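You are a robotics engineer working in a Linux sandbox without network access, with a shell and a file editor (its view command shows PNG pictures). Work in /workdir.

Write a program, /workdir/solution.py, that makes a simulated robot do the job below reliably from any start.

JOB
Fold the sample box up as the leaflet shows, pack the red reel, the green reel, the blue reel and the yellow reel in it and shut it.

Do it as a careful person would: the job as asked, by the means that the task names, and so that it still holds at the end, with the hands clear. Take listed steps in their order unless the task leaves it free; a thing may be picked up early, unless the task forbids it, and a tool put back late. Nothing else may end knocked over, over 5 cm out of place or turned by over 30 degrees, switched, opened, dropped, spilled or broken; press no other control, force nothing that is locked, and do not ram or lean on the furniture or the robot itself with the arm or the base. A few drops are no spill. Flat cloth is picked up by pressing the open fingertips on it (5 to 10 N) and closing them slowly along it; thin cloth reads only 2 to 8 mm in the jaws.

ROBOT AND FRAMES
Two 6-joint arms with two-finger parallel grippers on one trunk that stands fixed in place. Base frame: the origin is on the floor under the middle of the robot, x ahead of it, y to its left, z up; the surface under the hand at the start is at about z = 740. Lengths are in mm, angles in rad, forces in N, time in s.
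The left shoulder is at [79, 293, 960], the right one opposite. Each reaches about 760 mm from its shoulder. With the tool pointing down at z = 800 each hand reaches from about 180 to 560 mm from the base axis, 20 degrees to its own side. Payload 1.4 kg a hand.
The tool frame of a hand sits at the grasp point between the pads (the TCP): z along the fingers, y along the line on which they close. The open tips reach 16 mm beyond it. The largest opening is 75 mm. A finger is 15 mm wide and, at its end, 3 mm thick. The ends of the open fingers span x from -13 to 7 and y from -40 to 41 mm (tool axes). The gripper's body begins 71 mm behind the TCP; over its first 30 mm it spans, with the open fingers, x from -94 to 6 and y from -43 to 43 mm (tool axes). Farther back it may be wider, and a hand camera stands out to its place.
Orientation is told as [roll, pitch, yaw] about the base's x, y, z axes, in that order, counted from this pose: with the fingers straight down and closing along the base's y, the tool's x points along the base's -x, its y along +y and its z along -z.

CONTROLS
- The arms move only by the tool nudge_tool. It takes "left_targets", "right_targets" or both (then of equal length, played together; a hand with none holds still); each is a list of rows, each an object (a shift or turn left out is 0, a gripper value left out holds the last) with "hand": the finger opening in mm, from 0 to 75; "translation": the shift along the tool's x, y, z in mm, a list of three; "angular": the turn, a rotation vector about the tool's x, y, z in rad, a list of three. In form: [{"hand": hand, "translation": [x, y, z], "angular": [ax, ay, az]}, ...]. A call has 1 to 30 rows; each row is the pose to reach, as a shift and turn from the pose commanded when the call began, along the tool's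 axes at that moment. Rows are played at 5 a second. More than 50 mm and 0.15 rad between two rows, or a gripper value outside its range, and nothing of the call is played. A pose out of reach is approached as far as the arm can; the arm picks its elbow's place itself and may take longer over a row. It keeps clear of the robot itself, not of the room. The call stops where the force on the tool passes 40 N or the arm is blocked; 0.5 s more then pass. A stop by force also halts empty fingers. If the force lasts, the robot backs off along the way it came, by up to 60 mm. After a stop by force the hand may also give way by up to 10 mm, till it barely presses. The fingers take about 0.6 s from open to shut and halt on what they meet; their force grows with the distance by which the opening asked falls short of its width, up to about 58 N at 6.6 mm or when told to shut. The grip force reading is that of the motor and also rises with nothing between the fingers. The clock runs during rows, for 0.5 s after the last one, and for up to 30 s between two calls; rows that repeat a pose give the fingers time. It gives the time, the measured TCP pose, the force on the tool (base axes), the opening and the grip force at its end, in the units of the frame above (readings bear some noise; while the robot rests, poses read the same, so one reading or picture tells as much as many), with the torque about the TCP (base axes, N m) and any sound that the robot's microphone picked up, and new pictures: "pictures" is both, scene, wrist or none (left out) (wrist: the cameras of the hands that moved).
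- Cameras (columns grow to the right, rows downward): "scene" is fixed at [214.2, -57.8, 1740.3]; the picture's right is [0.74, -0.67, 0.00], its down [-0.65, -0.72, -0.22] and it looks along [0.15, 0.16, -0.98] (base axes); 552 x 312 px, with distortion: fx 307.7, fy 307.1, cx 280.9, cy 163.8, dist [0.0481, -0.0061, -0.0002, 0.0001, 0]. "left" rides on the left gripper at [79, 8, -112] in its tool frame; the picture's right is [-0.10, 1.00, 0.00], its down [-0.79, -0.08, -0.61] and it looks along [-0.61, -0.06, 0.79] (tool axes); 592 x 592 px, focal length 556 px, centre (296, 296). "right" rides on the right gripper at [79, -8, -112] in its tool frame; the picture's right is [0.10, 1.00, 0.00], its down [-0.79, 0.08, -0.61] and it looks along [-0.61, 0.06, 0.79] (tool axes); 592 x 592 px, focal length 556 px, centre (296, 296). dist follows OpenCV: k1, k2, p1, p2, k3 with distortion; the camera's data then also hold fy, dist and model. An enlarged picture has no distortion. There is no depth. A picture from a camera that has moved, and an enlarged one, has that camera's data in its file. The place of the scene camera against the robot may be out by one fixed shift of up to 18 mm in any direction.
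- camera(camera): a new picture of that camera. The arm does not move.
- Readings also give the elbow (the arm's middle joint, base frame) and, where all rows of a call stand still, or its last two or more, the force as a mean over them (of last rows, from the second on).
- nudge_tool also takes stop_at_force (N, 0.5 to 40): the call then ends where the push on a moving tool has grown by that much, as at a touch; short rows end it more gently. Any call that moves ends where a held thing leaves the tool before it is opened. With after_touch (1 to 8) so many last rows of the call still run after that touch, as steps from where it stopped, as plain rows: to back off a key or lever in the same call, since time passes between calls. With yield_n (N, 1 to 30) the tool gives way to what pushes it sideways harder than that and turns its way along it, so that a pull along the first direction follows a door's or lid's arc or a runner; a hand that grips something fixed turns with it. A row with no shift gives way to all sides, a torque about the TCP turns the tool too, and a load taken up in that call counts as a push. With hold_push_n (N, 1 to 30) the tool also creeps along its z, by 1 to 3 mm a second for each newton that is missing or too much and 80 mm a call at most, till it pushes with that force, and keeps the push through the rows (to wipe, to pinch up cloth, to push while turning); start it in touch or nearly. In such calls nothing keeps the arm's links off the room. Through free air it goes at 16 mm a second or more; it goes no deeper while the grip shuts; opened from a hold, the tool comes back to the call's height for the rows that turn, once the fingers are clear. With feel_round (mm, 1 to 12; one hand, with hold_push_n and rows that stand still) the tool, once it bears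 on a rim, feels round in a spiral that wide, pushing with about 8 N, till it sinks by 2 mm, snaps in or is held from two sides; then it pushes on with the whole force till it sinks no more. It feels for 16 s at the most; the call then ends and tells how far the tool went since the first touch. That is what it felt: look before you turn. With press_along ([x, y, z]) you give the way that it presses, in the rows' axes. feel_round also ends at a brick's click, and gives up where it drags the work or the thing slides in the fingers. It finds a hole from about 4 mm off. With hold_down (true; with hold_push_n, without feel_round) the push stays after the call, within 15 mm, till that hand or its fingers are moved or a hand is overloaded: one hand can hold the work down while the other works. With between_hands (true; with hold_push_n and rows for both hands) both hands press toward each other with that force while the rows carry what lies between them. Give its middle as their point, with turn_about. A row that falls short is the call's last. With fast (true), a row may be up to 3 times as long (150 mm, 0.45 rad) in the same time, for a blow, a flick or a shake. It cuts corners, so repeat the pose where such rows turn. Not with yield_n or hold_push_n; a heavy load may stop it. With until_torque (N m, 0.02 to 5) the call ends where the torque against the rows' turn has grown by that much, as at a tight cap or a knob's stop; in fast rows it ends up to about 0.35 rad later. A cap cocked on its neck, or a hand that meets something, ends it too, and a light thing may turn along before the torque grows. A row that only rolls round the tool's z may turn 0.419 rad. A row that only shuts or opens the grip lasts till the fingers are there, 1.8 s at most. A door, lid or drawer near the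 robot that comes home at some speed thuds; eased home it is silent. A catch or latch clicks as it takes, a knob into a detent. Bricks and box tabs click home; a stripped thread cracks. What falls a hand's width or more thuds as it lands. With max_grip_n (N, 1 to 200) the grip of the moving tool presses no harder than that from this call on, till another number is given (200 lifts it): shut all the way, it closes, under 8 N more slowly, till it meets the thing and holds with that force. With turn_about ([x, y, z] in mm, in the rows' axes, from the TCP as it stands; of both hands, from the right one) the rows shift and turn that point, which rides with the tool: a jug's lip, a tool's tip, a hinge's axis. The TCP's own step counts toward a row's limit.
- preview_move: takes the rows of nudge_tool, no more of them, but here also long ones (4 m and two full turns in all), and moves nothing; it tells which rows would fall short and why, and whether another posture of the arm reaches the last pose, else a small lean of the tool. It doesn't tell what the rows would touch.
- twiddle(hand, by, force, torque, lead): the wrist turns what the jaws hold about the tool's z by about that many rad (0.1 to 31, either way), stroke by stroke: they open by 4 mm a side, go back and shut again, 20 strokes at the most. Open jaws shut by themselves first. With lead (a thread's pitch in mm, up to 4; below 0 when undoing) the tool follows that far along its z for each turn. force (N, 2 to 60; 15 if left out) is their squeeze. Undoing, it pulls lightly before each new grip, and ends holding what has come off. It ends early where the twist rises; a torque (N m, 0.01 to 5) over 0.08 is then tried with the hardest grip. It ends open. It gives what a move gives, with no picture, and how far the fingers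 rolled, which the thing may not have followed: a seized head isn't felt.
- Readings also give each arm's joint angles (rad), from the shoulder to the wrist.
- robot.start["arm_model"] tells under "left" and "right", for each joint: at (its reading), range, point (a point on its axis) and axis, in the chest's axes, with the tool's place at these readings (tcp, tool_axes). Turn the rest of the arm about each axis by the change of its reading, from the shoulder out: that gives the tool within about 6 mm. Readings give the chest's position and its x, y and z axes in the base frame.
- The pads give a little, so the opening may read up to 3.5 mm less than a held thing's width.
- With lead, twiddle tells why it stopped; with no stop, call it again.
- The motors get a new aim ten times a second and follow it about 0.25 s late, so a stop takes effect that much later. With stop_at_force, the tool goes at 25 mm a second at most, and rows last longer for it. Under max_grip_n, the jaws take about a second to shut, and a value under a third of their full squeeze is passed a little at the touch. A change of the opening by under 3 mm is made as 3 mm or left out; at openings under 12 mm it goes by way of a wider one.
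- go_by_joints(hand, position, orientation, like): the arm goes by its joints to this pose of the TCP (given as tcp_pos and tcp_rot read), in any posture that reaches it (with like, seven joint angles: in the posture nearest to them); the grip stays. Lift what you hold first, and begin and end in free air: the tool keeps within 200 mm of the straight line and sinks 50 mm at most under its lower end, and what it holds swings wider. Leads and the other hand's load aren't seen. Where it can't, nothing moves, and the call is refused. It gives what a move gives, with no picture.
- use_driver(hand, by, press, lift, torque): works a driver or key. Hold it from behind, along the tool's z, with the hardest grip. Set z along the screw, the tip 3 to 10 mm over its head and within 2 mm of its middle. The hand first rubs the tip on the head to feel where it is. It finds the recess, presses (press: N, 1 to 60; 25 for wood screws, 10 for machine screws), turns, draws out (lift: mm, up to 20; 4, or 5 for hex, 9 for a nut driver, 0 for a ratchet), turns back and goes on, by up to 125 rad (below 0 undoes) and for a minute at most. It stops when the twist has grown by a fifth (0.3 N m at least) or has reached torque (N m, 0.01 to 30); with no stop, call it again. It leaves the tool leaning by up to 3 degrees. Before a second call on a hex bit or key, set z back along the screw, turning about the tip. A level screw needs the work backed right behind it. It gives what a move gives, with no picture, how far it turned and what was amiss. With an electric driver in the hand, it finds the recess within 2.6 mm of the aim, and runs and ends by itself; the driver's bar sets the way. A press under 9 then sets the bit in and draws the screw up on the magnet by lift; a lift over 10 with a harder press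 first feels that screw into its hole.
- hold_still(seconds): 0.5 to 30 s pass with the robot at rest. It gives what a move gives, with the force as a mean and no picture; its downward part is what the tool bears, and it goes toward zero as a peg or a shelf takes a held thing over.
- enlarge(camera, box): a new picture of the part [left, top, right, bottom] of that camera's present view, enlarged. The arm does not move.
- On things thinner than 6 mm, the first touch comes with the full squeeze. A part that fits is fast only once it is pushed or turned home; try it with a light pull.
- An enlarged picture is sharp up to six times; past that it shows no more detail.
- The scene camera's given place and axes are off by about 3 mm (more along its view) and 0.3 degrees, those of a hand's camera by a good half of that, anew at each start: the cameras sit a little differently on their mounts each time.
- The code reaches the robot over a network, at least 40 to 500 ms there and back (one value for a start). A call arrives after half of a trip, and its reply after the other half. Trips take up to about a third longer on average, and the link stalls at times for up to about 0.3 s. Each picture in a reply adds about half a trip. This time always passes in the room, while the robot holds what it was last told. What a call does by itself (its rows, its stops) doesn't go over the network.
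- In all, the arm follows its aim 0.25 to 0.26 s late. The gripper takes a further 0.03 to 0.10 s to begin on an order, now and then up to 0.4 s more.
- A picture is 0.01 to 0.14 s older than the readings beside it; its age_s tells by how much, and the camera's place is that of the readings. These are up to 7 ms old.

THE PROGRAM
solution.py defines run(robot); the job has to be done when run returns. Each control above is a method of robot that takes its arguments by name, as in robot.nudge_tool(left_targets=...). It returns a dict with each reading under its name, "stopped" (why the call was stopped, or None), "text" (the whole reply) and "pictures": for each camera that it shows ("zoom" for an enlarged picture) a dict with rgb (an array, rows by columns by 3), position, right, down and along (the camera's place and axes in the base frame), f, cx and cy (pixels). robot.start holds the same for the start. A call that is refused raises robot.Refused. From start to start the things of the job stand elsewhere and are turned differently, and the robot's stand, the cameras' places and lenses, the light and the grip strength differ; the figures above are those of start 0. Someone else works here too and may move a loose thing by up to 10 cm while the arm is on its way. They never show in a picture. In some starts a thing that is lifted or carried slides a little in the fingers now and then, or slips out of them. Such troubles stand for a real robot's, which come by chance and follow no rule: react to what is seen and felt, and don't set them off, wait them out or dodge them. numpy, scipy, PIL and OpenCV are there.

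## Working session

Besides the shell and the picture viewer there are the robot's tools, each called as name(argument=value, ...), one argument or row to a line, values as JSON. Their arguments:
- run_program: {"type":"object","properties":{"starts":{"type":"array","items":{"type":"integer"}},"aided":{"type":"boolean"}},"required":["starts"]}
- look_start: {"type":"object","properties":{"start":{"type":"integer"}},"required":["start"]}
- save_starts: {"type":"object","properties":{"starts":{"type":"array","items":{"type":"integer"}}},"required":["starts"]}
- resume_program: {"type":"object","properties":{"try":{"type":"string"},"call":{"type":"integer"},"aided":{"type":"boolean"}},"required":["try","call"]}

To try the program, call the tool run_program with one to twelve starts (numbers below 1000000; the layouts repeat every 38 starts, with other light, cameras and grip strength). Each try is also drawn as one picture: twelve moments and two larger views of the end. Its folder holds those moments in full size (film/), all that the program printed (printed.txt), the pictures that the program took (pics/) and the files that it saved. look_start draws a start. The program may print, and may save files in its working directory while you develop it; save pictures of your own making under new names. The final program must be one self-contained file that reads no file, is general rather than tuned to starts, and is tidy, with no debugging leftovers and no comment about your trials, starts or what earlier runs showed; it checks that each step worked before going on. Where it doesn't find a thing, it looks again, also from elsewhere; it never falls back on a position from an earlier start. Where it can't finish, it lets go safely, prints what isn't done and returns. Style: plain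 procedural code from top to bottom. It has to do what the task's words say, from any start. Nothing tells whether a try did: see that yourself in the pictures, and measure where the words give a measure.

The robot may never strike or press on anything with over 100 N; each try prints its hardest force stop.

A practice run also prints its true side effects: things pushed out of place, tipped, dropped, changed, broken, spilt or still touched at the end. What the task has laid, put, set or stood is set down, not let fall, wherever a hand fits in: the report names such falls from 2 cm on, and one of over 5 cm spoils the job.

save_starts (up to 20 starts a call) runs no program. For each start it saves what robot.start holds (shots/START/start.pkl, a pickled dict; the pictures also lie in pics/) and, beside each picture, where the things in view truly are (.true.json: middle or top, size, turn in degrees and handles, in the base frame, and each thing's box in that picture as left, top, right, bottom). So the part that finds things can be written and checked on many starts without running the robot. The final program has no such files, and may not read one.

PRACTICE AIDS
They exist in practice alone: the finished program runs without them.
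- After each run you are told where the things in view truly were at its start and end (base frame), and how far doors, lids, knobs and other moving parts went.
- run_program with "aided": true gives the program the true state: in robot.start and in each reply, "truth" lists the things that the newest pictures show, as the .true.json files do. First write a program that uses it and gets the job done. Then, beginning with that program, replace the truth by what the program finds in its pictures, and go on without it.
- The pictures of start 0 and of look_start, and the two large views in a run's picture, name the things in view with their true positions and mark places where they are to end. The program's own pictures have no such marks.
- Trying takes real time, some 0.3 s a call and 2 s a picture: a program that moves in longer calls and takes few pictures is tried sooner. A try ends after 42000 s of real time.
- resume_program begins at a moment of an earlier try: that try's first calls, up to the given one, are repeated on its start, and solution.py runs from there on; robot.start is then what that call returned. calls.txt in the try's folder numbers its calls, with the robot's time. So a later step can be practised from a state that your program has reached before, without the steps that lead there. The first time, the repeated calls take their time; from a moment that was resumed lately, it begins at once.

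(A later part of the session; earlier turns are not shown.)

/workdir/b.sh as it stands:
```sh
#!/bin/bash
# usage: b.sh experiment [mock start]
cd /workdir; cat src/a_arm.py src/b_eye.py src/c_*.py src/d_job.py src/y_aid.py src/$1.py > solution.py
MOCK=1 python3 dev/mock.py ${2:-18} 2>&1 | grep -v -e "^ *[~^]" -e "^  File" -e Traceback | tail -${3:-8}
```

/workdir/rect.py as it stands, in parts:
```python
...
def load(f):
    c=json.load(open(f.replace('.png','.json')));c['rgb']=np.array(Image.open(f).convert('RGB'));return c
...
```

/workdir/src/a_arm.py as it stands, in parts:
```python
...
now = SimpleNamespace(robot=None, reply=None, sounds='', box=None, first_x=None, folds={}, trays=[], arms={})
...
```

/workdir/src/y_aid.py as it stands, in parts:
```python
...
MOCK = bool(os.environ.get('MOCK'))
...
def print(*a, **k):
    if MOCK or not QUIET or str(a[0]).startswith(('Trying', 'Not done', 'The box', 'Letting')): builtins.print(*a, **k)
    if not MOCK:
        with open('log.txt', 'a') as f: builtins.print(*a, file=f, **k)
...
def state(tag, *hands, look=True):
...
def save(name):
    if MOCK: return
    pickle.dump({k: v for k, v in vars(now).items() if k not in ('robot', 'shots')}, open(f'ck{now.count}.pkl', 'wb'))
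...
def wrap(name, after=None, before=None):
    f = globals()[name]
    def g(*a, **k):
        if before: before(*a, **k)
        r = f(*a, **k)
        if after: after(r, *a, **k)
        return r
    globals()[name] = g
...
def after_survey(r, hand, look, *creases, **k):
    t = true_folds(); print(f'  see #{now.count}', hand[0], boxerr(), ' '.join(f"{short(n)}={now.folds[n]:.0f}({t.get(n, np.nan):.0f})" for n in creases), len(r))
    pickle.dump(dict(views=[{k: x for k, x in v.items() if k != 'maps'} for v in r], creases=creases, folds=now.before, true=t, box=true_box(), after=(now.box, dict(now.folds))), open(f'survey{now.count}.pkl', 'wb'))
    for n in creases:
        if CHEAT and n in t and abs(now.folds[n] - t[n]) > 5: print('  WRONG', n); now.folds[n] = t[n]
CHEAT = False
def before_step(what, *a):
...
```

resume_program(
  try="113_start1",
  call=370,
  aided=true,
)

```text
start 1: the program ran to its end; ended at 1093 s after 16 calls; force stops 0; side effects: none; picture: runs/118_start1/film.png
truly, at the start (base frame, mm): sample box middle [423.0, -22.0, 741.0], turned -118.0 degrees; reel middle [389.0, 422.0, 754.0], turned -166.0 degrees; sample box inside top [425.0, -23.0, 743.0], turned -118.0 degrees; reel middle [411.0, 335.0, 754.0], turned -166.0 degrees; reel middle [455.0, -314.0, 754.0], turned 67.0 degrees; reel middle [372.0, -279.0, 754.0], turned 67.0 degrees; sample box right side middle [374.0, -116.0, 741.0], turned to -0.0 degrees (shut 90.0, open 0.0); sample box left front ear middle [386.0, 116.0, 741.0], turned to -0.0 degrees (shut 90.0, open 0.0); sample box right back ear middle [459.0, -160.0, 741.0], turned to 0.0 degrees (shut 90.0, open 0.0); sample box right front ear middle [288.0, -71.0, 741.0],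 turned to -0.0 degrees (shut 90.0, open 0.0); second sample tray middle [414.0, -297.0, 746.0], turned 67.0 degrees; sample box inner wall middle [290.0, 47.0, 741.0], turned to 0.0 degrees (shut 90.0, open 0.0); sample box wall top middle [314.0, 35.0, 741.0], turned to -0.0 degrees (shut 90.0, open 0.0); sample box front wall middle [338.0, 22.0, 741.0], turned to -0.0 degrees (shut 90.0, open 0.0); sample box left side middle [472.0, 71.0, 741.0], turned to -0.0 degrees (shut 90.0, open 0.0); sample box back wall middle [508.0, -67.0, 741.0], turned to -0.0 degrees (shut 90.0, open 0.0)
truly, at the end (base frame, mm): sample box middle [386.0, -5.0, 742.0], turned -88.0 degrees; reel middle [389.0, 422.0, 754.0], turned -166.0 degrees; sample box inside top [387.0, -5.0, 743.0], turned -88.0 degrees; reel middle [411.0, 335.0, 754.0], turned -166.0 degrees; reel middle [455.0, -314.0, 754.0], turned 67.0 degrees; reel middle [372.0, -279.0, 754.0], turned 67.0 degrees; sample box wall top middle [317.0, -8.0, 790.0], turned to 80.6 degrees (shut 90.0, open 0.0); sample box inner wall middle [321.0, -7.0, 767.0], turned to 98.5 degrees (shut 90.0, open 0.0); sample box front wall middle [314.0, -8.0, 766.0], turned to 89.5 degrees (shut 90.0, open 0.0); sample box left side middle [383.0, 77.0, 766.0], turned to 88.8 degrees (shut 90.0, open 0.0); sample box left back ear middle [450.0, 53.0, 766.0], turned to 94.3 degrees (shut 90.0, open 0.0); sample box right side middle [389.0, -87.0, 766.0], turned to 88.8 degrees (shut 90.0, open 0.0); sample box right back ear middle [454.0, -57.0, 766.0], turned to 93.6 degrees (shut 90.0, open 0.0); sample box back wall middle [481.0, -1.0, 742.0], turned to -0.0 degrees (shut 90.0, open 0.0); second sample tray middle [414.0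, -297.0, 746.0], turned 67.0 degrees; sample box lid middle [572.0, 2.0, 742.0], turned to 0.0 degrees (shut 90.0, open 0.0)
truly, parts that move: sample box right side turns from 90 (shut) to 0 (open) degrees: -0 at the start, -0 to 88.8 on the way, 88.8 at the end; sample box left front ear turns from 90 (shut) to 0 (open) degrees: -0 at the start, -0 to 89.6 on the way, 89.6 at the end; sample box right back ear turns from 90 (shut) to 0 (open) degrees: 0 at the start, 0 to 93.8 on the way, 93.6 at the end; sample box right front ear turns from 90 (shut) to 0 (open) degrees: -0 at the start, -0 to -0 on the way, -0 at the end; sample box inner wall turns from 90 (shut) to 0 (open) degrees: 0 at the start, 0 to 108.9 on the way, 98.5 at the end; sample box wall top turns from 90 (shut) to 0 (open) degrees: -0 at the start, -0 to 80.9 on the way, 80.6 at the end; sample box front wall turns from 90 (shut) to 0 (open) degrees: -0 at the start, -0 to 90.5 on the way, 89.5 at the end; sample box left side turns from 90 (shut) to 0 (open) degrees: -0 at the start, -0 to 88.8 on the way, 88.8 at the end
  see #374 l 394,-2,1 err 6.9,2.6,1.0  2
   #378 l e[1,-1,0] F[-4,0,4] o10.4 g22 r e[-5,-1,-1] F[0,0,0] o75.0 g0 | 388,-5,742 y2 t1 front=90 inner=109 lbe=94 ls=88 rbe=94 rs=88 top=71
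        [90.5, 71.2, 108.9] tip [-65.3   4.1] push [ 0.  0. -4.]
   #380 l e[10,0,0] F[-5,2,6] o11.5 g28 r e[-5,-1,-1] F[2,1,-1] o75.0 g0 | 395,-5,742 y1 t0 inner=105 top=76
        [90.5, 75.6, 104.7] tip [-65.3   3.6] push [ 0.  0. -7.]
   TEXT 381 ['heard: click, click']
   #382 l e[16,-2,3] F[-5,1,7] o12.6 g26 r e[-5,-1,-1] F[3,0,-1] o75.0 g0 | 400,-6,743 y1 t1 inner=101 top=80
        [90.5, 79.6, 100.8] tip [-65.3   3.2] push [ 0.  0. -7.]
   #384 l e[20,-2,3] F[-5,0,8] o14.3 g28 r e[-5,-1,-1] F[1,-1,0] o75.0 g0 | 404,-7,743 y1 t1 
        [90.5, 80.9, 99.6] tip [-65.4   3. ] push [ 0.  0. -7.]
   #386 l e[-1,0,3] F[0,0,-2] o33.9 g0 r e[-5,-1,-1] F[2,0,0] o75.0 g0 | 386,-5,742 y2 t0 inner=98
        [89.5, 80.6, 98.5] tip [-64.3   3.2] push [0. 0. 0.]
heard: click, click
```

```bash
cd /workdir && cat > src/e0.py <<'E'
if not MOCK:
    for n, hs in (('break_crease', ()), ('sweep', ()), ('break_ear', ()), ('break_front', ()), ('roll_front', ('right',)), ('turn_inner_down', ('left',)), ('set_tabs', ()), ('swing_lid', ('left',)), ('tuck_in', ('left',))):
        wrap(n, lambda r, *a, n=n, hs=hs: state('    ' + n, *hs))
CHEAT = False
QUIET = True
E
python3 - <<'E'
p='/workdir/src/y_aid.py'; s=open(p).read()
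s=s.replace("""        if CHEAT and n in t and abs(now.folds[n] - t[n]) > 5: print('  WRONG', n); now.folds[n] = t[n]
""","""        if n in t and abs(now.folds[n] - t[n]) > 5 and t[n] > -5:
            print('  WRONG', n)
            if CHEAT: now.folds[n] = t[n]
""")
open(p,'w').write(s)
E
for s in 12 8 16 2; do echo "-- $s"; GAP=0 ./b.sh e0 $s 300 | grep -v "^==" | tail -8 | cut -c1-170; done
```

```text
-- 12
The box is folded, packed and shut.
mock ok 740 calls
-- 8
The box is folded, packed and shut.
mock ok 775 calls
-- 16
The box is folded, packed and shut.
mock ok 751 calls
-- 2
The box is folded, packed and shut.
mock ok 741 calls
```

run_program(
  starts=[12,8,16,2],
  aided=true,
)

```text
start 12: the program ran to its end; ended at 3022 s after 1282 calls; force stops 0; side effects: none; picture: runs/119_start12/film.png
truly, at the start (base frame, mm): sample box middle [312.0, 80.0, 741.0], turned -109.0 degrees; reel middle [314.0, 345.0, 754.0], turned -14.0 degrees; sample box inside top [313.0, 79.0, 743.0], turned -109.0 degrees; reel middle [336.0, 432.0, 754.0], turned -14.0 degrees; reel middle [364.0, -180.0, 754.0], turned -120.0 degrees; reel middle [442.0, -225.0, 754.0], turned -120.0 degrees; sample box right back ear middle [368.0, -51.0, 741.0], turned to 0.0 degrees (shut 90.0, open 0.0); sample box right side middle [278.0, -21.0, 741.0], turned to -0.0 degrees (shut 90.0, open 0.0); sample box left front ear middle [253.0, 211.0, 741.0], turned to -0.0 degrees (shut 90.0, open 0.0); sample box left side middle [345.0, 180.0, 741.0], turned to -0.0 degrees (shut 90.0, open 0.0); sample box right lid wing middle [461.0, -71.0, 741.0], turned to 0.0 degrees (shut 90.0, open 0.0); sample box back wall middle [402.0, 49.0, 741.0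], turned to -0.0 degrees (shut 90.0, open 0.0); second sample tray middle [403.0, -203.0, 746.0], turned -120.0 degrees; sample box right front ear middle [186.0, 11.0, 741.0], turned to -0.0 degrees (shut 90.0, open 0.0); first sample tray middle [325.0, 389.0, 746.0], turned -14.0 degrees; sample box left back ear middle [435.0, 149.0, 741.0], turned to 0.0 degrees (shut 90.0, open 0.0)
truly, at the end (base frame, mm): sample box middle [429.0, 27.0, 741.0], turned -174.0 degrees; reel middle [461.0, 8.0, 753.0], turned -59.0 degrees; sample box inside top [429.0, 26.0, 743.0], turned -174.0 degrees; reel middle [445.0, 60.0, 753.0], turned -115.0 degrees; reel middle [397.0, -20.0, 753.0], turned 156.0 degrees; reel middle [451.0, -243.0, 754.0], turned -110.0 degrees; first sample tray middle [325.0, 389.0, 746.0], turned -14.0 degrees; sample box right lid wing middle [370.0, -140.0, 821.0], turned to 91.1 degrees (shut 90.0, open 0.0); sample box lid flap middle [453.0, -195.0, 860.0], turned to 55.0 degrees (shut 90.0, open 0.0); second sample tray middle [409.0, -227.0, 746.0], turned -110.0 degrees; sample box lid middle [447.0, -139.0, 804.0], turned to -0.0 degrees (shut 90.0, open 0.0); sample box wall top middle [422.0, 96.0, 790.0], turned to 87.2 degrees (shut 90.0, open 0.0); sample box front wall middle [422.0, 99.0, 766.0], turned to 89.4 degrees (shut 90.0, open 0.0); sample box inner wall middle [422.0, 92.0, 766.0], turned to 91.9 degrees (shut 90.0, open 0.0); sample box right side middle [348.0, 19.0, 766.0], turned to 89.3 degrees (shut 90.0, open 0.0); sample box right back ear middle [382.0, -49.0, 766.0], turned to 84.2 degrees (shut 90.0, open 0.0)
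truly, parts that move: sample box right back ear turns from 90 (shut) to 0 (open) degrees: 0 at the start, -29.7 to 172 on the way, 84.2 at the end; sample box right side turns from 90 (shut) to 0 (open) degrees: -0 at the start, -0 to 147.3 on the way, 89.3 at the end; sample box left front ear turns from 90 (shut) to 0 (open) degrees: -0 at the start, -25.2 to 172 on the way, 89.6 at the end; sample box left side turns from 90 (shut) to 0 (open) degrees: -0 at the start, -0 to 145.5 on the way, 89.9 at the end; sample box right lid wing turns from 90 (shut) to 0 (open) degrees: 0 at the start, 0 to 160.2 on the way, 91.1 at the end; sample box back wall turns from 90 (shut) to 0 (open) degrees: -0 at the start, -1 to 89.6 on the way, 33.1 at the end; sample box right front ear turns from 90 (shut) to 0 (open) degrees: -0 at the start, -29.7 to 172 on the way, 89.6 at the end; sample box left back ear turns from 90 (shut) to 0 (open) degrees: 0 at the start, -25.2 to 172 on the way, 89.7 at the end
Trying to fold the right side up: the right side does not stay up.
Trying to fold the left wing up: the left wing does not stay up.
Trying to pack the blue reel: the box is not as it should be.
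Trying to pack the blue reel: the box is not as it should be.
Trying to pack the blue reel: the box is not as it should be.
Not done: pack the blue reel, pack the yellow reel, shut the lid.

start 8: the program ran to its end; ended at 2322 s after 937 calls; force stops 0; side effects: none; picture: runs/119_start8/film.png
truly, at the start (base frame, mm): sample box middle [412.0, -81.0, 741.0], turned -112.0 degrees; reel middle [436.0, 268.0, 754.0], turned -154.0 degrees; sample box inside top [413.0, -81.0, 743.0], turned -112.0 degrees; reel middle [476.0, 187.0, 754.0], turned -154.0 degrees; reel middle [362.0, -306.0, 754.0], turned -151.0 degrees; reel middle [405.0, -384.0, 754.0], turned -151.0 degrees; sample box left front ear middle [361.0, 54.0, 741.0], turned to -0.0 degrees (shut 90.0, open 0.0); sample box right front ear middle [282.0, -142.0, 741.0], turned to -0.0 degrees (shut 90.0, open 0.0); sample box inner wall middle [273.0, -24.0, 741.0], turned to 0.0 degrees (shut 90.0, open 0.0); sample box wall top middle [298.0, -34.0, 741.0], turned to -0.0 degrees (shut 90.0, open 0.0); sample box front wall middle [323.0, -45.0, 741.0], turned to -0.0 degrees (shut 90.0, open 0.0); sample box right side middle [372.0, -179.0, 741.0], turned to -0.0 degrees (shut 90.0, open 0.0); sample box left side middle [451.0, 17.0, 741.0], turned to -0.0 degrees (shut 90.0, open 0.0); first sample tray middle [456.0, 228.0, 746.0], turned -154.0 degrees; sample box right back ear middle [460.0, -214.0, 741.0], turned to 0.0 degrees (shut 90.0, open 0.0); second sample tray middle [383.0, -345.0, 746.0], turned -151.0 degrees
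truly, at the end (base frame, mm): sample box middle [370.0, 3.0, 741.0], turned -90.0 degrees; reel middle [352.0, 34.0, 753.0], turned -138.0 degrees; second sample tray middle [383.0, -345.0, 746.0], turned -151.0 degrees; first sample tray middle [456.0, 228.0, 746.0], turned -154.0 degrees; sample box right side middle [370.0, -79.0, 766.0], turned to 89.8 degrees (shut 90.0, open 0.0); sample box left side middle [370.0, 84.0, 766.0], turned to 90.0 degrees (shut 90.0, open 0.0); sample box left lid wing middle [374.0, 80.0, 773.0], turned to 90.2 degrees (shut 90.0, open 0.0); sample box left front ear middle [301.0, 55.0, 766.0], turned to 89.6 degrees (shut 90.0, open 0.0); sample box wall top middle [301.0, 3.0, 790.0], turned to 87.0 degrees (shut 90.0, open 0.0); sample box lid flap middle [310.0, 3.0, 773.0], turned to 88.1 degrees (shut 90.0, open 0.0); sample box front wall middle [298.0, 3.0, 766.0], turned to 89.4 degrees (shut 90.0, open 0.0); sample box inner wall middle [305.0, 3.0, 766.0], turned to 92.1 degrees (shut 90.0, open 0.0); sample box lid middle [377.0, 3.0, 791.0], turned to 91.2 degrees (shut 90.0, open 0.0); sample box back wall middle [443.0, 3.0, 766.0], turned to 87.3 degrees (shut 90.0, open 0.0)
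truly, parts that move: sample box left front ear turns from 90 (shut) to 0 (open) degrees: -0 at the start, -26.4 to 172 on the way, 89.6 at the end; sample box right front ear turns from 90 (shut) to 0 (open) degrees: -0 at the start, -27.9 to 172 on the way, 89.6 at the end; sample box inner wall turns from 90 (shut) to 0 (open) degrees: 0 at the start, 0 to 110 on the way, 92.1 at the end; sample box wall top turns from 90 (shut) to 0 (open) degrees: -0 at the start, -0.1 to 97.7 on the way, 87 at the end; sample box front wall turns from 90 (shut) to 0 (open) degrees: -0 at the start, -0 to 90.7 on the way, 89.4 at the end; sample box right side turns from 90 (shut) to 0 (open) degrees: -0 at the start, -0 to 146.9 on the way, 89.8 at the end; sample box left side turns from 90 (shut) to 0 (open) degrees: -0 at the start, -0 to 145.9 on the way, 90 at the end; sample box right back ear turns from 90 (shut) to 0 (open) degrees: 0 at the start, -27.9 to 172 on the way, 89.5 at the end
Trying to fold the left side up: the box does not stay in its place.
The box is folded, packed and shut.

start 16: the program ran to its end; ended at 1405 s after 469 calls; force stops 0; side effects: none; picture: runs/119_start16/film.png
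truly, at the start (base frame, mm): sample box middle [305.0, -77.0, 741.0], turned -99.0 degrees; reel middle [409.0, 269.0, 754.0], turned -163.0 degrees; sample box inside top [306.0, -77.0, 743.0], turned -99.0 degrees; reel middle [436.0, 183.0, 754.0], turned -163.0 degrees; reel middle [238.0, -372.0, 754.0], turned -78.0 degrees; reel middle [326.0, -353.0, 754.0], turned -78.0 degrees; sample box right back ear middle [381.0, -196.0, 741.0], turned to 0.0 degrees (shut 90.0, open 0.0); sample box left front ear middle [226.0, 44.0, 741.0], turned to -0.0 degrees (shut 90.0, open 0.0); sample box right side middle [287.0, -181.0, 741.0], turned to -0.0 degrees (shut 90.0, open 0.0); sample box left side middle [322.0, 28.0, 741.0], turned to -0.0 degrees (shut 90.0, open 0.0); sample box front wall middle [210.0, -61.0, 741.0], turned to -0.0 degrees (shut 90.0, open 0.0); sample box back wall middle [399.0, -92.0, 741.0], turned to -0.0 degrees (shut 90.0, open 0.0); sample box wall top middle [183.0, -56.0, 741.0], turned to -0.0 degrees (shut 90.0, open 0.0); sample box right lid wing middle [476.0, -202.0, 741.0], turned to 0.0 degrees (shut 90.0, open 0.0); sample box right front ear middle [191.0, -165.0, 741.0], turned to -0.0 degrees (shut 90.0, open 0.0); sample box inner wall middle [157.0, -52.0, 741.0], turned to 0.0 degrees (shut 90.0, open 0.0)
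truly, at the end (base frame, mm): sample box middle [283.0, 7.0, 742.0], turned -121.0 degrees; reel middle [409.0, 269.0, 754.0], turned -163.0 degrees; sample box inside top [284.0, 6.0, 743.0], turned -121.0 degrees; reel middle [436.0, 183.0, 754.0], turned -163.0 degrees; reel middle [238.0, -372.0, 754.0], turned -78.0 degrees; reel middle [326.0, -353.0, 754.0], turned -78.0 degrees; second sample tray middle [282.0, -362.0, 746.0], turned -78.0 degrees; sample box left front ear middle [254.0, 147.0, 747.0], turned to -0.0 degrees (shut 90.0, open 0.0); sample box right back ear middle [309.0, -133.0, 742.0], turned to 0.0 degrees (shut 90.0, open 0.0); sample box right lid wing middle [395.0, -173.0, 742.0], turned to 0.1 degrees (shut 90.0, open 0.0); first sample tray middle [422.0, 226.0, 746.0], turned -163.0 degrees; sample box right side middle [228.0, -84.0, 742.0], turned to 0.1 degrees (shut 90.0, open 0.0); sample box left side middle [338.0, 96.0, 747.0], turned to 13.2 degrees (shut 90.0, open 0.0); sample box inner wall middle [155.0, 85.0, 742.0], turned to -0.0 degrees (shut 90.0, open 0.0); sample box wall top middle [178.0, 71.0, 742.0], turned to -0.0 degrees (shut 90.0, open 0.0); sample box front wall middle [201.0, 57.0, 742.0], turned to 0.1 degrees (shut 90.0, open 0.0)
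truly, parts that move: sample box right back ear turns from 90 (shut) to 0 (open) degrees: 0 at the start, 0 to 0.2 on the way, 0 at the end; sample box left front ear turns from 90 (shut) to 0 (open) degrees: -0 at the start, -0 to -0 on the way, -0 at the end; sample box right side turns from 90 (shut) to 0 (open) degrees: -0 at the start, -0 to 0.1 on the way, 0.1 at the end; sample box left side turns from 90 (shut) to 0 (open) degrees: -0 at the start, -0 to 39.4 on the way, 13.2 at the end; sample box front wall turns from 90 (shut) to 0 (open) degrees: -0 at the start, -0 to 0.3 on the way, 0.1 at the end; sample box back wall turns from 90 (shut) to 0 (open) degrees: -0 at the start, -0.1 to 2.1 on the way, 0 at the end; sample box wall top turns from 90 (shut) to 0 (open) degrees: -0 at the start, -0 to -0 on the way, -0 at the end; sample box right lid wing turns from 90 (shut) to 0 (open) degrees: 0 at the start, 0 to 0.1 on the way, 0.1 at the end
Trying to fold the left side up: the box does not stay in its place.
Trying to fold the left side up: the box does not stay in its place.
Trying to fold the left side up: the box does not stay in its place.
Not done: fold the left side up, fold the right side up, fold the left ears in, fold the right ears in, roll the front wall over, fold the tuck up, fold the left wing up, fold the right wing up, crease the back wall, pack the red reel, pack the green reel, pack the blue reel, pack the yellow reel, shut the lid.

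start 2: the program ran to its end; ended at 548 s after 201 calls; force stops 0; side effects: none; picture: runs/119_start2/film.png
truly, at the start (base frame, mm): sample box middle [369.0, -59.0, 741.0], turned -92.0 degrees; reel middle [281.0, 200.0, 754.0], turned -79.0 degrees; sample box inside top [371.0, -59.0, 743.0], turned -92.0 degrees; reel middle [370.0, 216.0, 754.0], turned -79.0 degrees; reel middle [391.0, -286.0, 754.0], turned -147.0 degrees; reel middle [439.0, -362.0, 754.0], turned -147.0 degrees; sample box left front ear middle [276.0, 51.0, 741.0], turned to -0.0 degrees (shut 90.0, open 0.0); sample box right side middle [365.0, -164.0, 741.0], turned to -0.0 degrees (shut 90.0, open 0.0); sample box right front ear middle [267.0, -160.0, 741.0], turned to -0.0 degrees (shut 90.0, open 0.0); sample box front wall middle [273.0, -55.0, 741.0], turned to -0.0 degrees (shut 90.0, open 0.0); sample box wall top middle [246.0, -54.0, 741.0], turned to -0.0 degrees (shut 90.0, open 0.0); sample box left side middle [373.0, 47.0, 741.0], turned to -0.0 degrees (shut 90.0, open 0.0); sample box inner wall middle [219.0, -53.0, 741.0], turned to 0.0 degrees (shut 90.0, open 0.0); sample box right back ear middle [460.0, -168.0, 741.0], turned to 0.0 degrees (shut 90.0, open 0.0); second sample tray middle [415.0, -324.0, 746.0], turned -147.0 degrees; first sample tray middle [326.0, 208.0, 746.0], turned -79.0 degrees
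truly, at the end (base frame, mm): sample box middle [343.0, -29.0, 742.0], turned -92.0 degrees; reel middle [281.0, 200.0, 754.0], turned -79.0 degrees; sample box inside top [344.0, -29.0, 743.0], turned -92.0 degrees; reel middle [370.0, 216.0, 754.0], turned -79.0 degrees; reel middle [391.0, -286.0, 754.0], turned -147.0 degrees; reel middle [439.0, -362.0, 754.0], turned -147.0 degrees; first sample tray middle [326.0, 208.0, 746.0], turned -79.0 degrees; second sample tray middle [415.0, -324.0, 746.0], turned -147.0 degrees; sample box right front ear middle [241.0, -131.0, 742.0], turned to 0.0 degrees (shut 90.0, open 0.0); sample box right side middle [339.0, -135.0, 742.0], turned to 0.1 degrees (shut 90.0, open 0.0); sample box left front ear middle [250.0, 78.0, 751.0], turned to 0.0 degrees (shut 90.0, open 0.0); sample box right back ear middle [434.0, -138.0, 742.0], turned to 0.1 degrees (shut 90.0, open 0.0); sample box left side middle [347.0, 75.0, 751.0], turned to 22.5 degrees (shut 90.0, open 0.0); sample box front wall middle [247.0, -25.0, 742.0], turned to 0.0 degrees (shut 90.0, open 0.0); sample box wall top middle [220.0, -24.0, 742.0], turned to -0.0 degrees (shut 90.0, open 0.0); sample box inner wall middle [193.0, -23.0, 742.0], turned to -0.0 degrees (shut 90.0, open 0.0)
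truly, parts that move: sample box left front ear turns from 90 (shut) to 0 (open) degrees: -0 at the start, -0 to -0 on the way, 0 at the end; sample box right side turns from 90 (shut) to 0 (open) degrees: -0 at the start, -0 to 0.1 on the way, 0.1 at the end; sample box right front ear turns from 90 (shut) to 0 (open) degrees: -0 at the start, -0 to -0 on the way, 0 at the end; sample box front wall turns from 90 (shut) to 0 (open) degrees: -0 at the start, -0 to 0.1 on the way, 0 at the end; sample box wall top turns from 90 (shut) to 0 (open) degrees: -0 at the start, -0 to -0 on the way, -0 at the end; sample box left side turns from 90 (shut) to 0 (open) degrees: -0 at the start, -0 to 48.1 on the way, 22.5 at the end; sample box inner wall turns from 90 (shut) to 0 (open) degrees: 0 at the start, 0 to 0 on the way, -0 at the end; sample box right back ear turns from 90 (shut) to 0 (open) degrees: 0 at the start, 0 to 0.1 on the way, 0.1 at the end
Trying to fold the left side up: the side wall is not between the fingers.
Trying to fold the left side up: the side wall is not between the fingers.
Trying to fold the left side up: the side wall is not between the fingers.
Not done: fold the left side up, fold the right side up, fold the left ears in, fold the right ears in, roll the front wall over, fold the tuck up, fold the left wing up, fold the right wing up, crease the back wall, pack the red reel, pack the green reel, pack the blue reel, pack the yellow reel, shut the lid.
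```

```bash
cd /workdir; echo 2; cut -c1-130 runs/119_start2/log.txt | head -24; echo 16; cut -c1-130 runs/119_start16/log.txt | head -40; echo 8; cut -c1-130 runs/119_start8/log.txt | head -32
```

```text
2
== 0 lay the blank ready #2
  locate 365,-68,-3 err -4.0,-8.5,-1.0
  cal 14 1.1 370,-64,-4 err 0.7,-5.1,-1.6
  tray [336. 205.] [[415.0, -324.0], [326.0, 208.0]]
  tray [ 411. -333.] [[415.0, -324.0], [326.0, 208.0]]
  see #51 r 371,-63,-4 err 1.6,-4.2,-1.6  2
  see #63 r 351,-42,0 err 2.1,-4.5,-1.5  2
  cal 14 0.86 350,-42,0 err 1.4,-4.4,-1.6
== 1 fold the left side up #96
  see #100 l 351,-42,0 err 2.0,-4.3,-1.6 ls=0(-0) 2
    break_crease #108 | 349,-48,742 y2 t0 ls=18
  see #113 l 351,-53,1 err 2.5,-4.6,-1.1 ls=19(18) 2
  see #125 l 345,-33,-4 err 2.0,-4.1,-1.6 ls=15(14) 2
    sweep #157 | 343,-29,741 y-2 t0 ls=22
  see #163 l 346,-34,-4 err 3.0,-5.5,-1.6  2
Trying to fold the left side up: the side wall is not between the fingers.
  see #177 l 346,-35,-4 err 2.6,-5.5,-1.7  2
Trying to fold the left side up: the side wall is not between the fingers.
  see #191 l 346,-34,-4 err 2.8,-5.4,-1.7  2
Trying to fold the left side up: the side wall is not between the fingers.
Not done: fold the left side up, fold the right side up, fold the left ears in, fold the right ears in, roll the front wall over, 
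16
== 0 lay the blank ready #2
  locate 312,-62,-11 err 7.5,14.5,-1.5
  cal 14 0.68 307,-77,-9 err 2.4,-0.3,-0.2
  tray [426. 226.] [[422.0, 226.0], [282.0, -362.0]]
  tray [ 287. -366.] [[422.0, 226.0], [282.0, -362.0]]
  see #55 r 308,-77,-9 err 2.6,0.3,-0.2  2
  see #67 r 344,-55,2 err 3.8,-0.0,0.0  2
  cal 14 0.67 342,-56,2 err 1.9,-0.5,0.1
== 1 fold the left side up #100
  see #104 l 343,-55,2 err 2.6,0.1,0.2 ls=0(0) 2
    break_crease #112 | 342,-75,742 y3 t0 ls=17
  see #117 l 343,-76,3 err 1.5,-1.1,-0.0  2
  no fit 127
  no fit 129
  no fit 131
  locate 288,15,-33 err 9.5,13.0,0.0
  see #137 l 281,2,-33 err 2.9,-0.4,0.2 ls=15(13) 2
  no fit 146
  no fit 148
  no fit 150
  locate 288,18,-35 err 9.5,11.5,-0.5
  see #156 l 281,6,-34 err 3.2,-0.3,0.2 ls=16(13) 2
  no fit 165
  no fit 167
  no fit 169
  locate 288,20,-35 err 9.5,12.0,0.5
  see #175 l 281,8,-34 err 2.9,-0.1,0.7 ls=16(13) 2
  no fit 184
  no fit 186
  no fit 188
  locate 288,25,-36 err 8.5,13.0,0.0
  see #194 l 281,12,-35 err 2.3,0.1,0.8 ls=14(13) 2
  no fit 203
  no fit 205
  no fit 207
  locate 285,28,-36 err 8.0,13.5,0.0
  see #213 l 280,14,-35 err 3.0,-0.1,0.8 ls=14(13) 2
Trying to fold the left side up: the box does not stay in its place.
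  no fit 229
  no fit 231
8
== 0 lay the blank ready #2
  locate 410,-95,-23 err -2.0,-14.0,-0.5
  cal 13 0.6 410,-88,-23 err -2.2,-6.6,-0.9
  tray [458. 222.] [[456.0, 228.0], [383.0, -345.0]]
  tray [ 380. -352.] [[456.0, 228.0], [383.0, -345.0]]
  see #50 r 411,-87,-23 err -1.3,-6.2,-1.0  2
  see #62 r 370,-48,-7 err -0.9,-5.1,-0.8  2
  see #74 r 353,-56,-0 err -0.8,-4.7,-0.5  2
  cal 14 0.76 352,-55,-0 err -1.5,-3.9,-0.2
== 1 fold the left side up #107
  see #111 l 353,-54,-0 err -1.2,-3.4,-0.2 ls=0(0) 2
    break_crease #119 | 355,-61,742 y1 t0 ls=19
  see #124 l 354,-65,0 err -1.2,-4.0,-0.8 ls=20(19) 2
  see #136 l 340,-37,-8 err -1.0,-3.8,-0.4 ls=14(14) 2
  see #148 l 337,-34,-8 err -0.7,-3.1,-0.1 ls=17(14) 2
  see #160 l 337,-34,-8 err -0.4,-3.0,-1.0 ls=17(14) 2
  see #172 l 336,-34,-8 err -0.4,-3.0,-0.7 ls=17(14) 2
  see #184 l 334,-34,-8 err -0.7,-3.7,-0.7 ls=17(14) 2
Trying to fold the left side up: the box does not stay in its place.
  see #203 l 333,-33,-8 err -0.7,-4.2,-0.6 ls=15(14) 2
  see #215 l 334,-33,-7 err -0.8,-3.4,-0.7 ls=18(14) 2
  see #227 l 334,-34,-6 err -0.6,-3.5,-0.3 ls=17(14) 2
  see #239 l 334,-34,-6 err -0.3,-3.2,-0.8 ls=17(14) 2
  see #251 l 333,-34,-5 err -0.6,-3.3,-0.5 ls=17(14) 2
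    sweep #283 | 334,-31,741 y-5 t0 lbe=-10 lfe=-10 ls=84
  see #289 l 334,-35,-6 err 0.2,-4.3,-0.5  2
  see #300 l 350,-8,-0 err -1.1,-3.8,-1.0 ls=84(84) 2
== 2 fold the right side up #301
  see #305 r 350,-9,-0 err -0.7,-4.7,-1.1 rs=0(0) 2
    break_crease #312 | 350,-4,742 y0 t0 rs=20
  see #316 r 350,-8,-0 err -0.2,-4.3,-0.1 rs=21(20) 2
    sweep #347 | 351,-4,741 y0 t0 rbe=-11 rfe=-11 rs=84
```

```bash
cd /workdir && cut -c1-125 runs/119_start12/log.txt | sed -n '/== 2/,$p' | grep -v "no fit\|locate" | sed 's/heard: click, click//' | head -100
```

```text
== 2 fold the right side up #145
  see #149 r 341,65,-2 err -0.7,5.6,0.9 rs=0(0) 2
    break_crease #157 | 343,69,742 y-4 t0 rs=14
  see #162 r 343,75,-2 err -0.5,5.5,1.6 rs=15(14) 2
  see #175 r 353,58,0 err -0.2,5.9,1.2 rs=14(14) 2
    sweep #207 | 353,52,741 y-1 t0 
  see #213 r 353,59,0 err 0.2,6.7,1.1  2
  see #226 r 349,18,-0 err 0.2,5.7,0.9 rs=15(14) 2
  see #239 r 349,58,-1 err -1.0,6.2,1.4 rs=14(14) 2
    sweep #271 | 350,52,741 y-2 t0 
  see #277 r 349,59,-1 err -0.6,7.1,1.2  2
  see #290 r 351,17,-0 err 0.5,5.5,1.0 rs=14(14) 2
  see #303 r 351,56,-0 err -0.8,6.3,0.7 rs=14(14) 2
    sweep #335 | 352,50,741 y-1 t0 rs=15
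  see #341 r 351,57,-0 err -0.7,7.3,0.6  2
  see #354 r 352,12,-0 err 0.3,5.4,1.0 rs=17(15) 2
  see #367 r 352,59,0 err -1.0,6.3,1.0 rs=16(15) 2
    sweep #399 | 352,53,741 y-1 t0 
  see #405 r 352,60,-0 err 0.1,7.2,0.9  2
  see #418 r 351,15,-0 err -0.0,5.5,1.0 rs=14(14) 2
  see #431 r 352,58,-0 err -0.2,5.9,0.7 rs=15(14) 2
    sweep #463 | 352,52,741 y-1 t0 
  see #469 r 352,59,-0 err -0.0,6.6,0.6  2
  see #482 r 352,14,-0 err 0.7,5.6,0.8 rs=17(15) 2
  see #495 r 352,58,-0 err -0.3,6.0,0.8 rs=16(15) 2
    sweep #527 | 352,52,741 y-1 t0 rbe=-9 rfe=-9 rs=82
  see #533 r 352,59,-0 err 0.0,7.0,0.8  2
  see #546 r 352,14,-0 err 0.7,5.8,1.0 rs=81(82) 2
    sweep #568 | 351,8,741 y-1 t0 rbe=-12 rfe=-12 rs=86
Trying to fold the right side up: the right side does not stay up.
  see #581 r 351,13,0 err 0.5,5.4,1.1 rs=86(86) 2
== 3 fold the left ears in #582
  see #586 l 352,14,0 err 1.3,6.2,1.1 ls=84(83) lfe=2(-9) lbe=0(-9) 2
    break_ear #595 | 351,8,741 y-1 t0 lfe=31
    break_ear #605 | 352,7,741 y-1 t0 lbe=28 lfe=94
  see #615 l 354,14,-0 err 1.7,6.1,0.9 ls=85(83) lfe=95(94) lbe=94(94) 2
== 4 fold the right ears in #616
  see #620 r 352,13,0 err 0.1,5.1,1.0 rs=86(86) rfe=0(-12) rbe=0(-12) 2
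    break_ear #629 | 352,7,741 y-1 t0 lbe=94 rfe=31
    break_ear #639 | 353,8,741 y-1 t0 rbe=28 rfe=93
  see #649 r 353,13,0 err 0.3,5.2,1.1 rs=86(85) rfe=95(93) rbe=95(94) 2
== 5 roll the front wall over #650
  see #654 l 353,14,0 err -0.3,5.7,1.0 ls=82(83) front=2(0) 2
    break_front #662 | 389,6,742 y-1 t0 front=31 rbe=93
  see #666 l 389,13,-0 err 0.3,6.8,0.9 ls=83(83) front=32(31) 2
    roll_front #705 r e[-1,-1,-6] F[-3,1,3] o14.8 g0 | 389,6,741 y-1 t0 front=90 inner=36 ls=88 rs=88 top=80
    turn_inner_down #718 l e[6,0,1] F[2,1,6] o21.3 g17 | 392,6,741 y0 t0 inner=70 lfe=91 rfe=91 top=89
   TEXT 721 ['']
    set_tabs #724 | 390,5,742 y0 t0 inner=96 top=83
  see #728 l 390,11,1 err 0.2,6.1,1.2  2
== 6 fold the tuck up #731
  see #735 l 390,11,1 err 0.1,6.1,1.3  2
  see #747 l 258,27,0 err 2.0,4.2,1.1 tuck=0(0) 2
    break_crease #754 | 257,24,742 y-1 t0 tuck=4
  see #758 l 259,27,0 err 2.0,3.4,1.2 tuck=8(4) 2
    break_crease #765 | 234,25,742 y0 t0 tuck=19
  see #769 l 236,28,1 err 2.3,3.1,1.0 tuck=21(19) 2
    sweep #791 | 234,24,742 y0 t0 
  see #797 l 236,28,1 err 1.9,3.0,1.3 tuck=22(20) 2
    sweep #819 | 234,24,742 y0 t0 tuck=57
  see #825 l 236,28,2 err 2.1,3.1,1.5 tuck=56(57) 2
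== 7 fold the left wing up #826
  see #830 l 236,29,2 err 1.6,4.3,1.5 lw=0(0) 2
    break_crease #837 | 234,28,742 y1 t0 top=87
  see #841 l 236,33,2 err 2.1,4.5,1.2 lw=3(0) 2
  see #852 l 263,29,0 err 3.2,5.0,1.3 lw=3(0) 2
    break_crease #859 | 260,28,742 y0 t0 ls=90
  see #863 l 263,33,1 err 2.9,4.9,0.9 lw=3(0) 2
    break_crease #870 | 260,32,742 y0 t0 
  see #874 l 262,36,1 err 2.4,4.3,1.5 lw=4(0) 2
  see #885 l 263,29,0 err 3.2,4.8,1.3 lw=3(0) 2
    break_crease #892 | 260,27,742 y0 t0 
  see #896 l 263,32,1 err 2.9,5.4,0.7 lw=3(0) 2
    break_crease #903 | 261,30,742 y0 t0 
  see #907 l 263,35,1 err 2.0,5.2,0.8 lw=3(0) 2
    break_crease #914 | 261,34,742 y0 t0 
  see #918 l 263,38,1 err 2.3,4.4,1.3 lw=3(0) 2
  see #929 l 261,29,0 err 2.5,5.0,1.3 lw=3(0) 2
    break_crease #936 | 259,23,741 y-2 t0 lw=17
  see #940 l 262,28,-1 err 3.0,4.5,1.0 lw=20(17) 2
    sweep #973 | 259,23,742 y-2 t0 lw=92
Trying to fold the left wing up: the left wing does not stay up.
  see #986 l 262,27,-1 err 2.7,4.2,1.1 lw=95(92) 2
== 8 fold the right wing up #987
  see #991 r 261,27,-1 err 1.7,4.2,1.0 rw=0(0) 2
    break_crease #998 | 260,20,742 y-3 t0 
  see #1002 r 261,24,-1 err 1.1,4.0,1.6 rw=3(0) 2
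    break_crease #1009 | 261,17,742 y-2 t0 rw=4
  see #1013 r 262,21,-1 err 0.5,4.4,0.8 rw=5(4) 2
    break_crease #1020 | 261,14,742 y-3 t0 
  see #1024 r 262,18,-2 err 1.2,3.8,1.2 rw=7(5) 2
  see #1037 r 262,29,0 err 0.9,4.2,1.1 rw=7(5) 2
    break_crease #1044 | 262,25,742 y0 t0 rw=21
  see #1048 r 263,30,1 err 1.2,4.6,1.3 rw=21(21) 2
    sweep #1081 | 262,25,742 y0 t0 rw=91
  see #1087 r 264,30,1 err 1.9,4.7,1.3 rw=92(91) 2
== 9 crease the back wall #1088
  see #1092 l 265,27,2 err 2.6,2.4,1.7 back=0(-0) 2
  see #1096 l 262,29,2 err 0.2,4.0,1.7  2
  see #1107 l 361,16,1 err 0.3,5.6,1.5  2
```

```bash
cd /workdir && cut -c1-175 runs/119_start12/log.txt | sed -n '/== 9/,$p' | sed 's/heard: click, click//' | head -32; echo; cut -c1-125 runs/119_start8/log.txt | sed -n '/== 5/,$p' | sed 's/heard: click, click//' | grep -v "^  see.*  2 *$" | head -60
```

```text
== 9 crease the back wall #1088
  see #1092 l 265,27,2 err 2.6,2.4,1.7 back=0(-0) 2
  see #1096 l 262,29,2 err 0.2,4.0,1.7  2
  see #1107 l 361,16,1 err 0.3,5.6,1.5  2
  see #1143 l 364,16,1 err 2.7,5.0,1.9 back=38(37) 2
== 10 pack the red reel #1144
  see #1148 l 361,16,1 err 0.5,5.1,1.6  2
  see #1164 l 360,16,1 err -0.6,5.2,1.8  2
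== 11 pack the green reel #1165
  see #1169 l 361,16,1 err 0.2,4.9,1.7  2
  see #1183 l 360,16,1 err -0.5,5.3,1.8  2
== 12 pack the blue reel #1184
  see #1188 r 361,17,0 err 0.2,6.5,1.3  2
  see #1202 r 361,17,0 err 0.4,6.4,1.2  2
  no fit 1230
  no fit 1232
  no fit 1234
  no fit 1236
  no fit 1238
Trying to pack the blue reel: the box is not as it should be.
  no fit 1250
  no fit 1252
  no fit 1254
  no fit 1256
Trying to pack the blue reel: the box is not as it should be.
  no fit 1264
  no fit 1266
  no fit 1268
  locate 288,-158,2 err -141.5,-184.5,85.5
  no fit 1272
  no fit 1274
  no fit 1276

== 5 roll the front wall over #422
  see #426 l 351,-9,-0 err -1.6,-4.7,-0.2 ls=83(83) front=3(0) 2
    break_front #434 | 392,-1,742 y0 t0 front=31 rbe=94
  see #438 l 391,-6,-0 err -1.2,-4.6,-0.5 ls=84(83) front=32(31) 2
    roll_front #477 r e[0,-1,-1] F[-2,0,6] o14.5 g0 | 393,-1,741 y0 t0 front=89 inner=44 ls=92 rs=88 top=74
    turn_inner_down #490 l e[2,1,0] F[-4,2,8] o20.2 g18 | 393,0,741 y1 t0 inner=78 ls=90 rfe=92 rs=90 top=84
   TEXT 493 ['']
    set_tabs #496 | 392,-4,742 y1 t0 inner=97 lfe=90 rfe=90
== 6 fold the tuck up #503
  see #519 l 258,-41,0 err 0.5,-2.9,-0.8 tuck=0(0) 2
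    break_crease #526 | 256,-38,742 y1 t0 tuck=21
  see #530 l 256,-41,0 err 0.1,-3.3,-0.5 tuck=22(21) 2
    sweep #552 | 256,-38,742 y1 t0 top=87 tuck=54
  see #558 l 256,-41,1 err 0.9,-3.1,-0.3 tuck=54(54) 2
== 7 fold the left wing up #559
  see #563 l 256,-41,1 err 1.1,-3.4,-0.1 lw=3(1) 2
    break_crease #570 | 256,-37,742 y1 t0 lw=22
  see #574 l 257,-41,1 err 0.8,-3.6,-0.3 lw=22(22) 2
    sweep #607 | 256,-37,742 y1 t0 lw=92
  see #624 l 262,3,0 err 1.6,-3.1,-0.8 lw=95(92) 2
== 8 fold the right wing up #625
  see #629 r 262,3,-0 err 2.0,-3.3,-1.0 rw=0(0) 2
    break_crease #636 | 260,5,742 y1 t0 rw=21
  see #640 r 262,2,0 err 1.9,-2.7,-0.9 rw=21(21) 2
    sweep #673 | 260,5,742 y1 t0 rw=93
  see #679 r 262,2,0 err 1.9,-2.8,-0.9 rw=93(93) 2
== 9 crease the back wall #680
  see #684 l 262,-0,0 err 2.3,-5.2,-0.7 back=0(-0) 2
  see #735 l 360,-2,0 err 0.9,-4.7,0.0 back=34(35) 2
== 10 pack the red reel #736
== 11 pack the green reel #757
== 12 pack the blue reel #782
== 13 pack the yellow reel #801
== 14 shut the lid #820
    swing_lid #888 l e[0,0,1] F[2,1,3] o61.9 g0 | 370,5,741 y2 t0 back=56 inner=92 lw=90 lid=62
    tuck_in #922 l e[-1,8,-6] F[-3,1,1] o65.5 g0 | 370,3,741 y0 t0 back=87 lbe=90 lid=89 rbe=90 tuck=90
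  see #936 l 371,-2,-1 err 1.3,-4.8,-0.6 back=87(87) lid=93(91) 2
The box is folded, packed and shut.
```

```bash
cd /workdir/runs/119_start12 && python3 - <<'E'
import pickle,glob,re,numpy as np
from PIL import Image, ImageDraw
ns=sorted(int(re.findall(r'view(\d+)',f)[0]) for f in glob.glob('view*.pkl'))
ns=[n for n in ns if 1186<=n<=1232]; print(ns)
W=Image.new('RGB',(360*4,360*((len(ns)+3)//4)))
for i,n in enumerate(ns):
    v=pickle.load(open(f'view{n}.pkl','rb'))
    im=Image.fromarray(np.uint8(v['view']['rgb'])).resize((360,360)); ImageDraw.Draw(im).text((3,3),f"{n} {v['caller'][-4:-1]}",fill=(255,255,0)); W.paste(im,(360*(i%4),360*(i//4)))
    print(n,[(t['name'],t['centre'][:2]) for t in v['truth'] if t['name'] in('reel','second sample tray','sample box')])
W.save('/tmp/m.png')
E
```

```text
[1186, 1188, 1190, 1192, 1200, 1202, 1204, 1206, 1208, 1210, 1212, 1214, 1216, 1218, 1220, 1228, 1230, 1232]
1186 [('sample box', [361.0, 11.0]), ('reel', [451.0, -243.0])]
1188 [('sample box', [361.0, 11.0]), ('reel', [451.0, -243.0])]
1190 [('sample box', [361.0, 11.0]), ('reel', [451.0, -243.0]), ('second sample tray', [409.0, -227.0])]
1192 [('sample box', [361.0, 11.0]), ('reel', [451.0, -243.0]), ('second sample tray', [409.0, -227.0])]
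1200 [('sample box', [361.0, 11.0]), ('reel', [451.0, -243.0])]
1202 [('sample box', [361.0, 11.0]), ('reel', [451.0, -243.0])]
1204 [('sample box', [361.0, 11.0]), ('reel', [451.0, -243.0]), ('second sample tray', [409.0, -227.0])]
1206 [('sample box', [361.0, 11.0]), ('reel', [451.0, -243.0]), ('second sample tray', [409.0, -227.0])]
1208 [('sample box', [361.0, 11.0]), ('reel', [451.0, -243.0]), ('second sample tray', [409.0, -227.0])]
1210 [('sample box', [361.0, 11.0]), ('reel', [451.0, -243.0]), ('second sample tray', [409.0, -227.0])]
1212 [('sample box', [361.0, 11.0]), ('reel', [451.0, -243.0]), ('second sample tray', [409.0, -227.0])]
1214 [('sample box', [361.0, 11.0]), ('reel', [451.0, -243.0]), ('second sample tray', [409.0, -227.0])]
1216 [('sample box', [361.0, 11.0]), ('reel', [451.0, -243.0]), ('second sample tray', [409.0, -227.0])]
1218 [('sample box', [361.0, 11.0]), ('reel', [451.0, -243.0]), ('second sample tray', [409.0, -227.0])]
1220 [('sample box', [361.0, 11.0]), ('reel', [451.0, -243.0]), ('second sample tray', [409.0, -227.0])]
1228 [('sample box', [429.0, 27.0]), ('reel', [451.0, -243.0])]
1230 [('sample box', [429.0, 27.0]), ('reel', [451.0, -243.0])]
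1232 [('sample box', [429.0, 27.0]), ('reel', [451.0, -243.0])]
```

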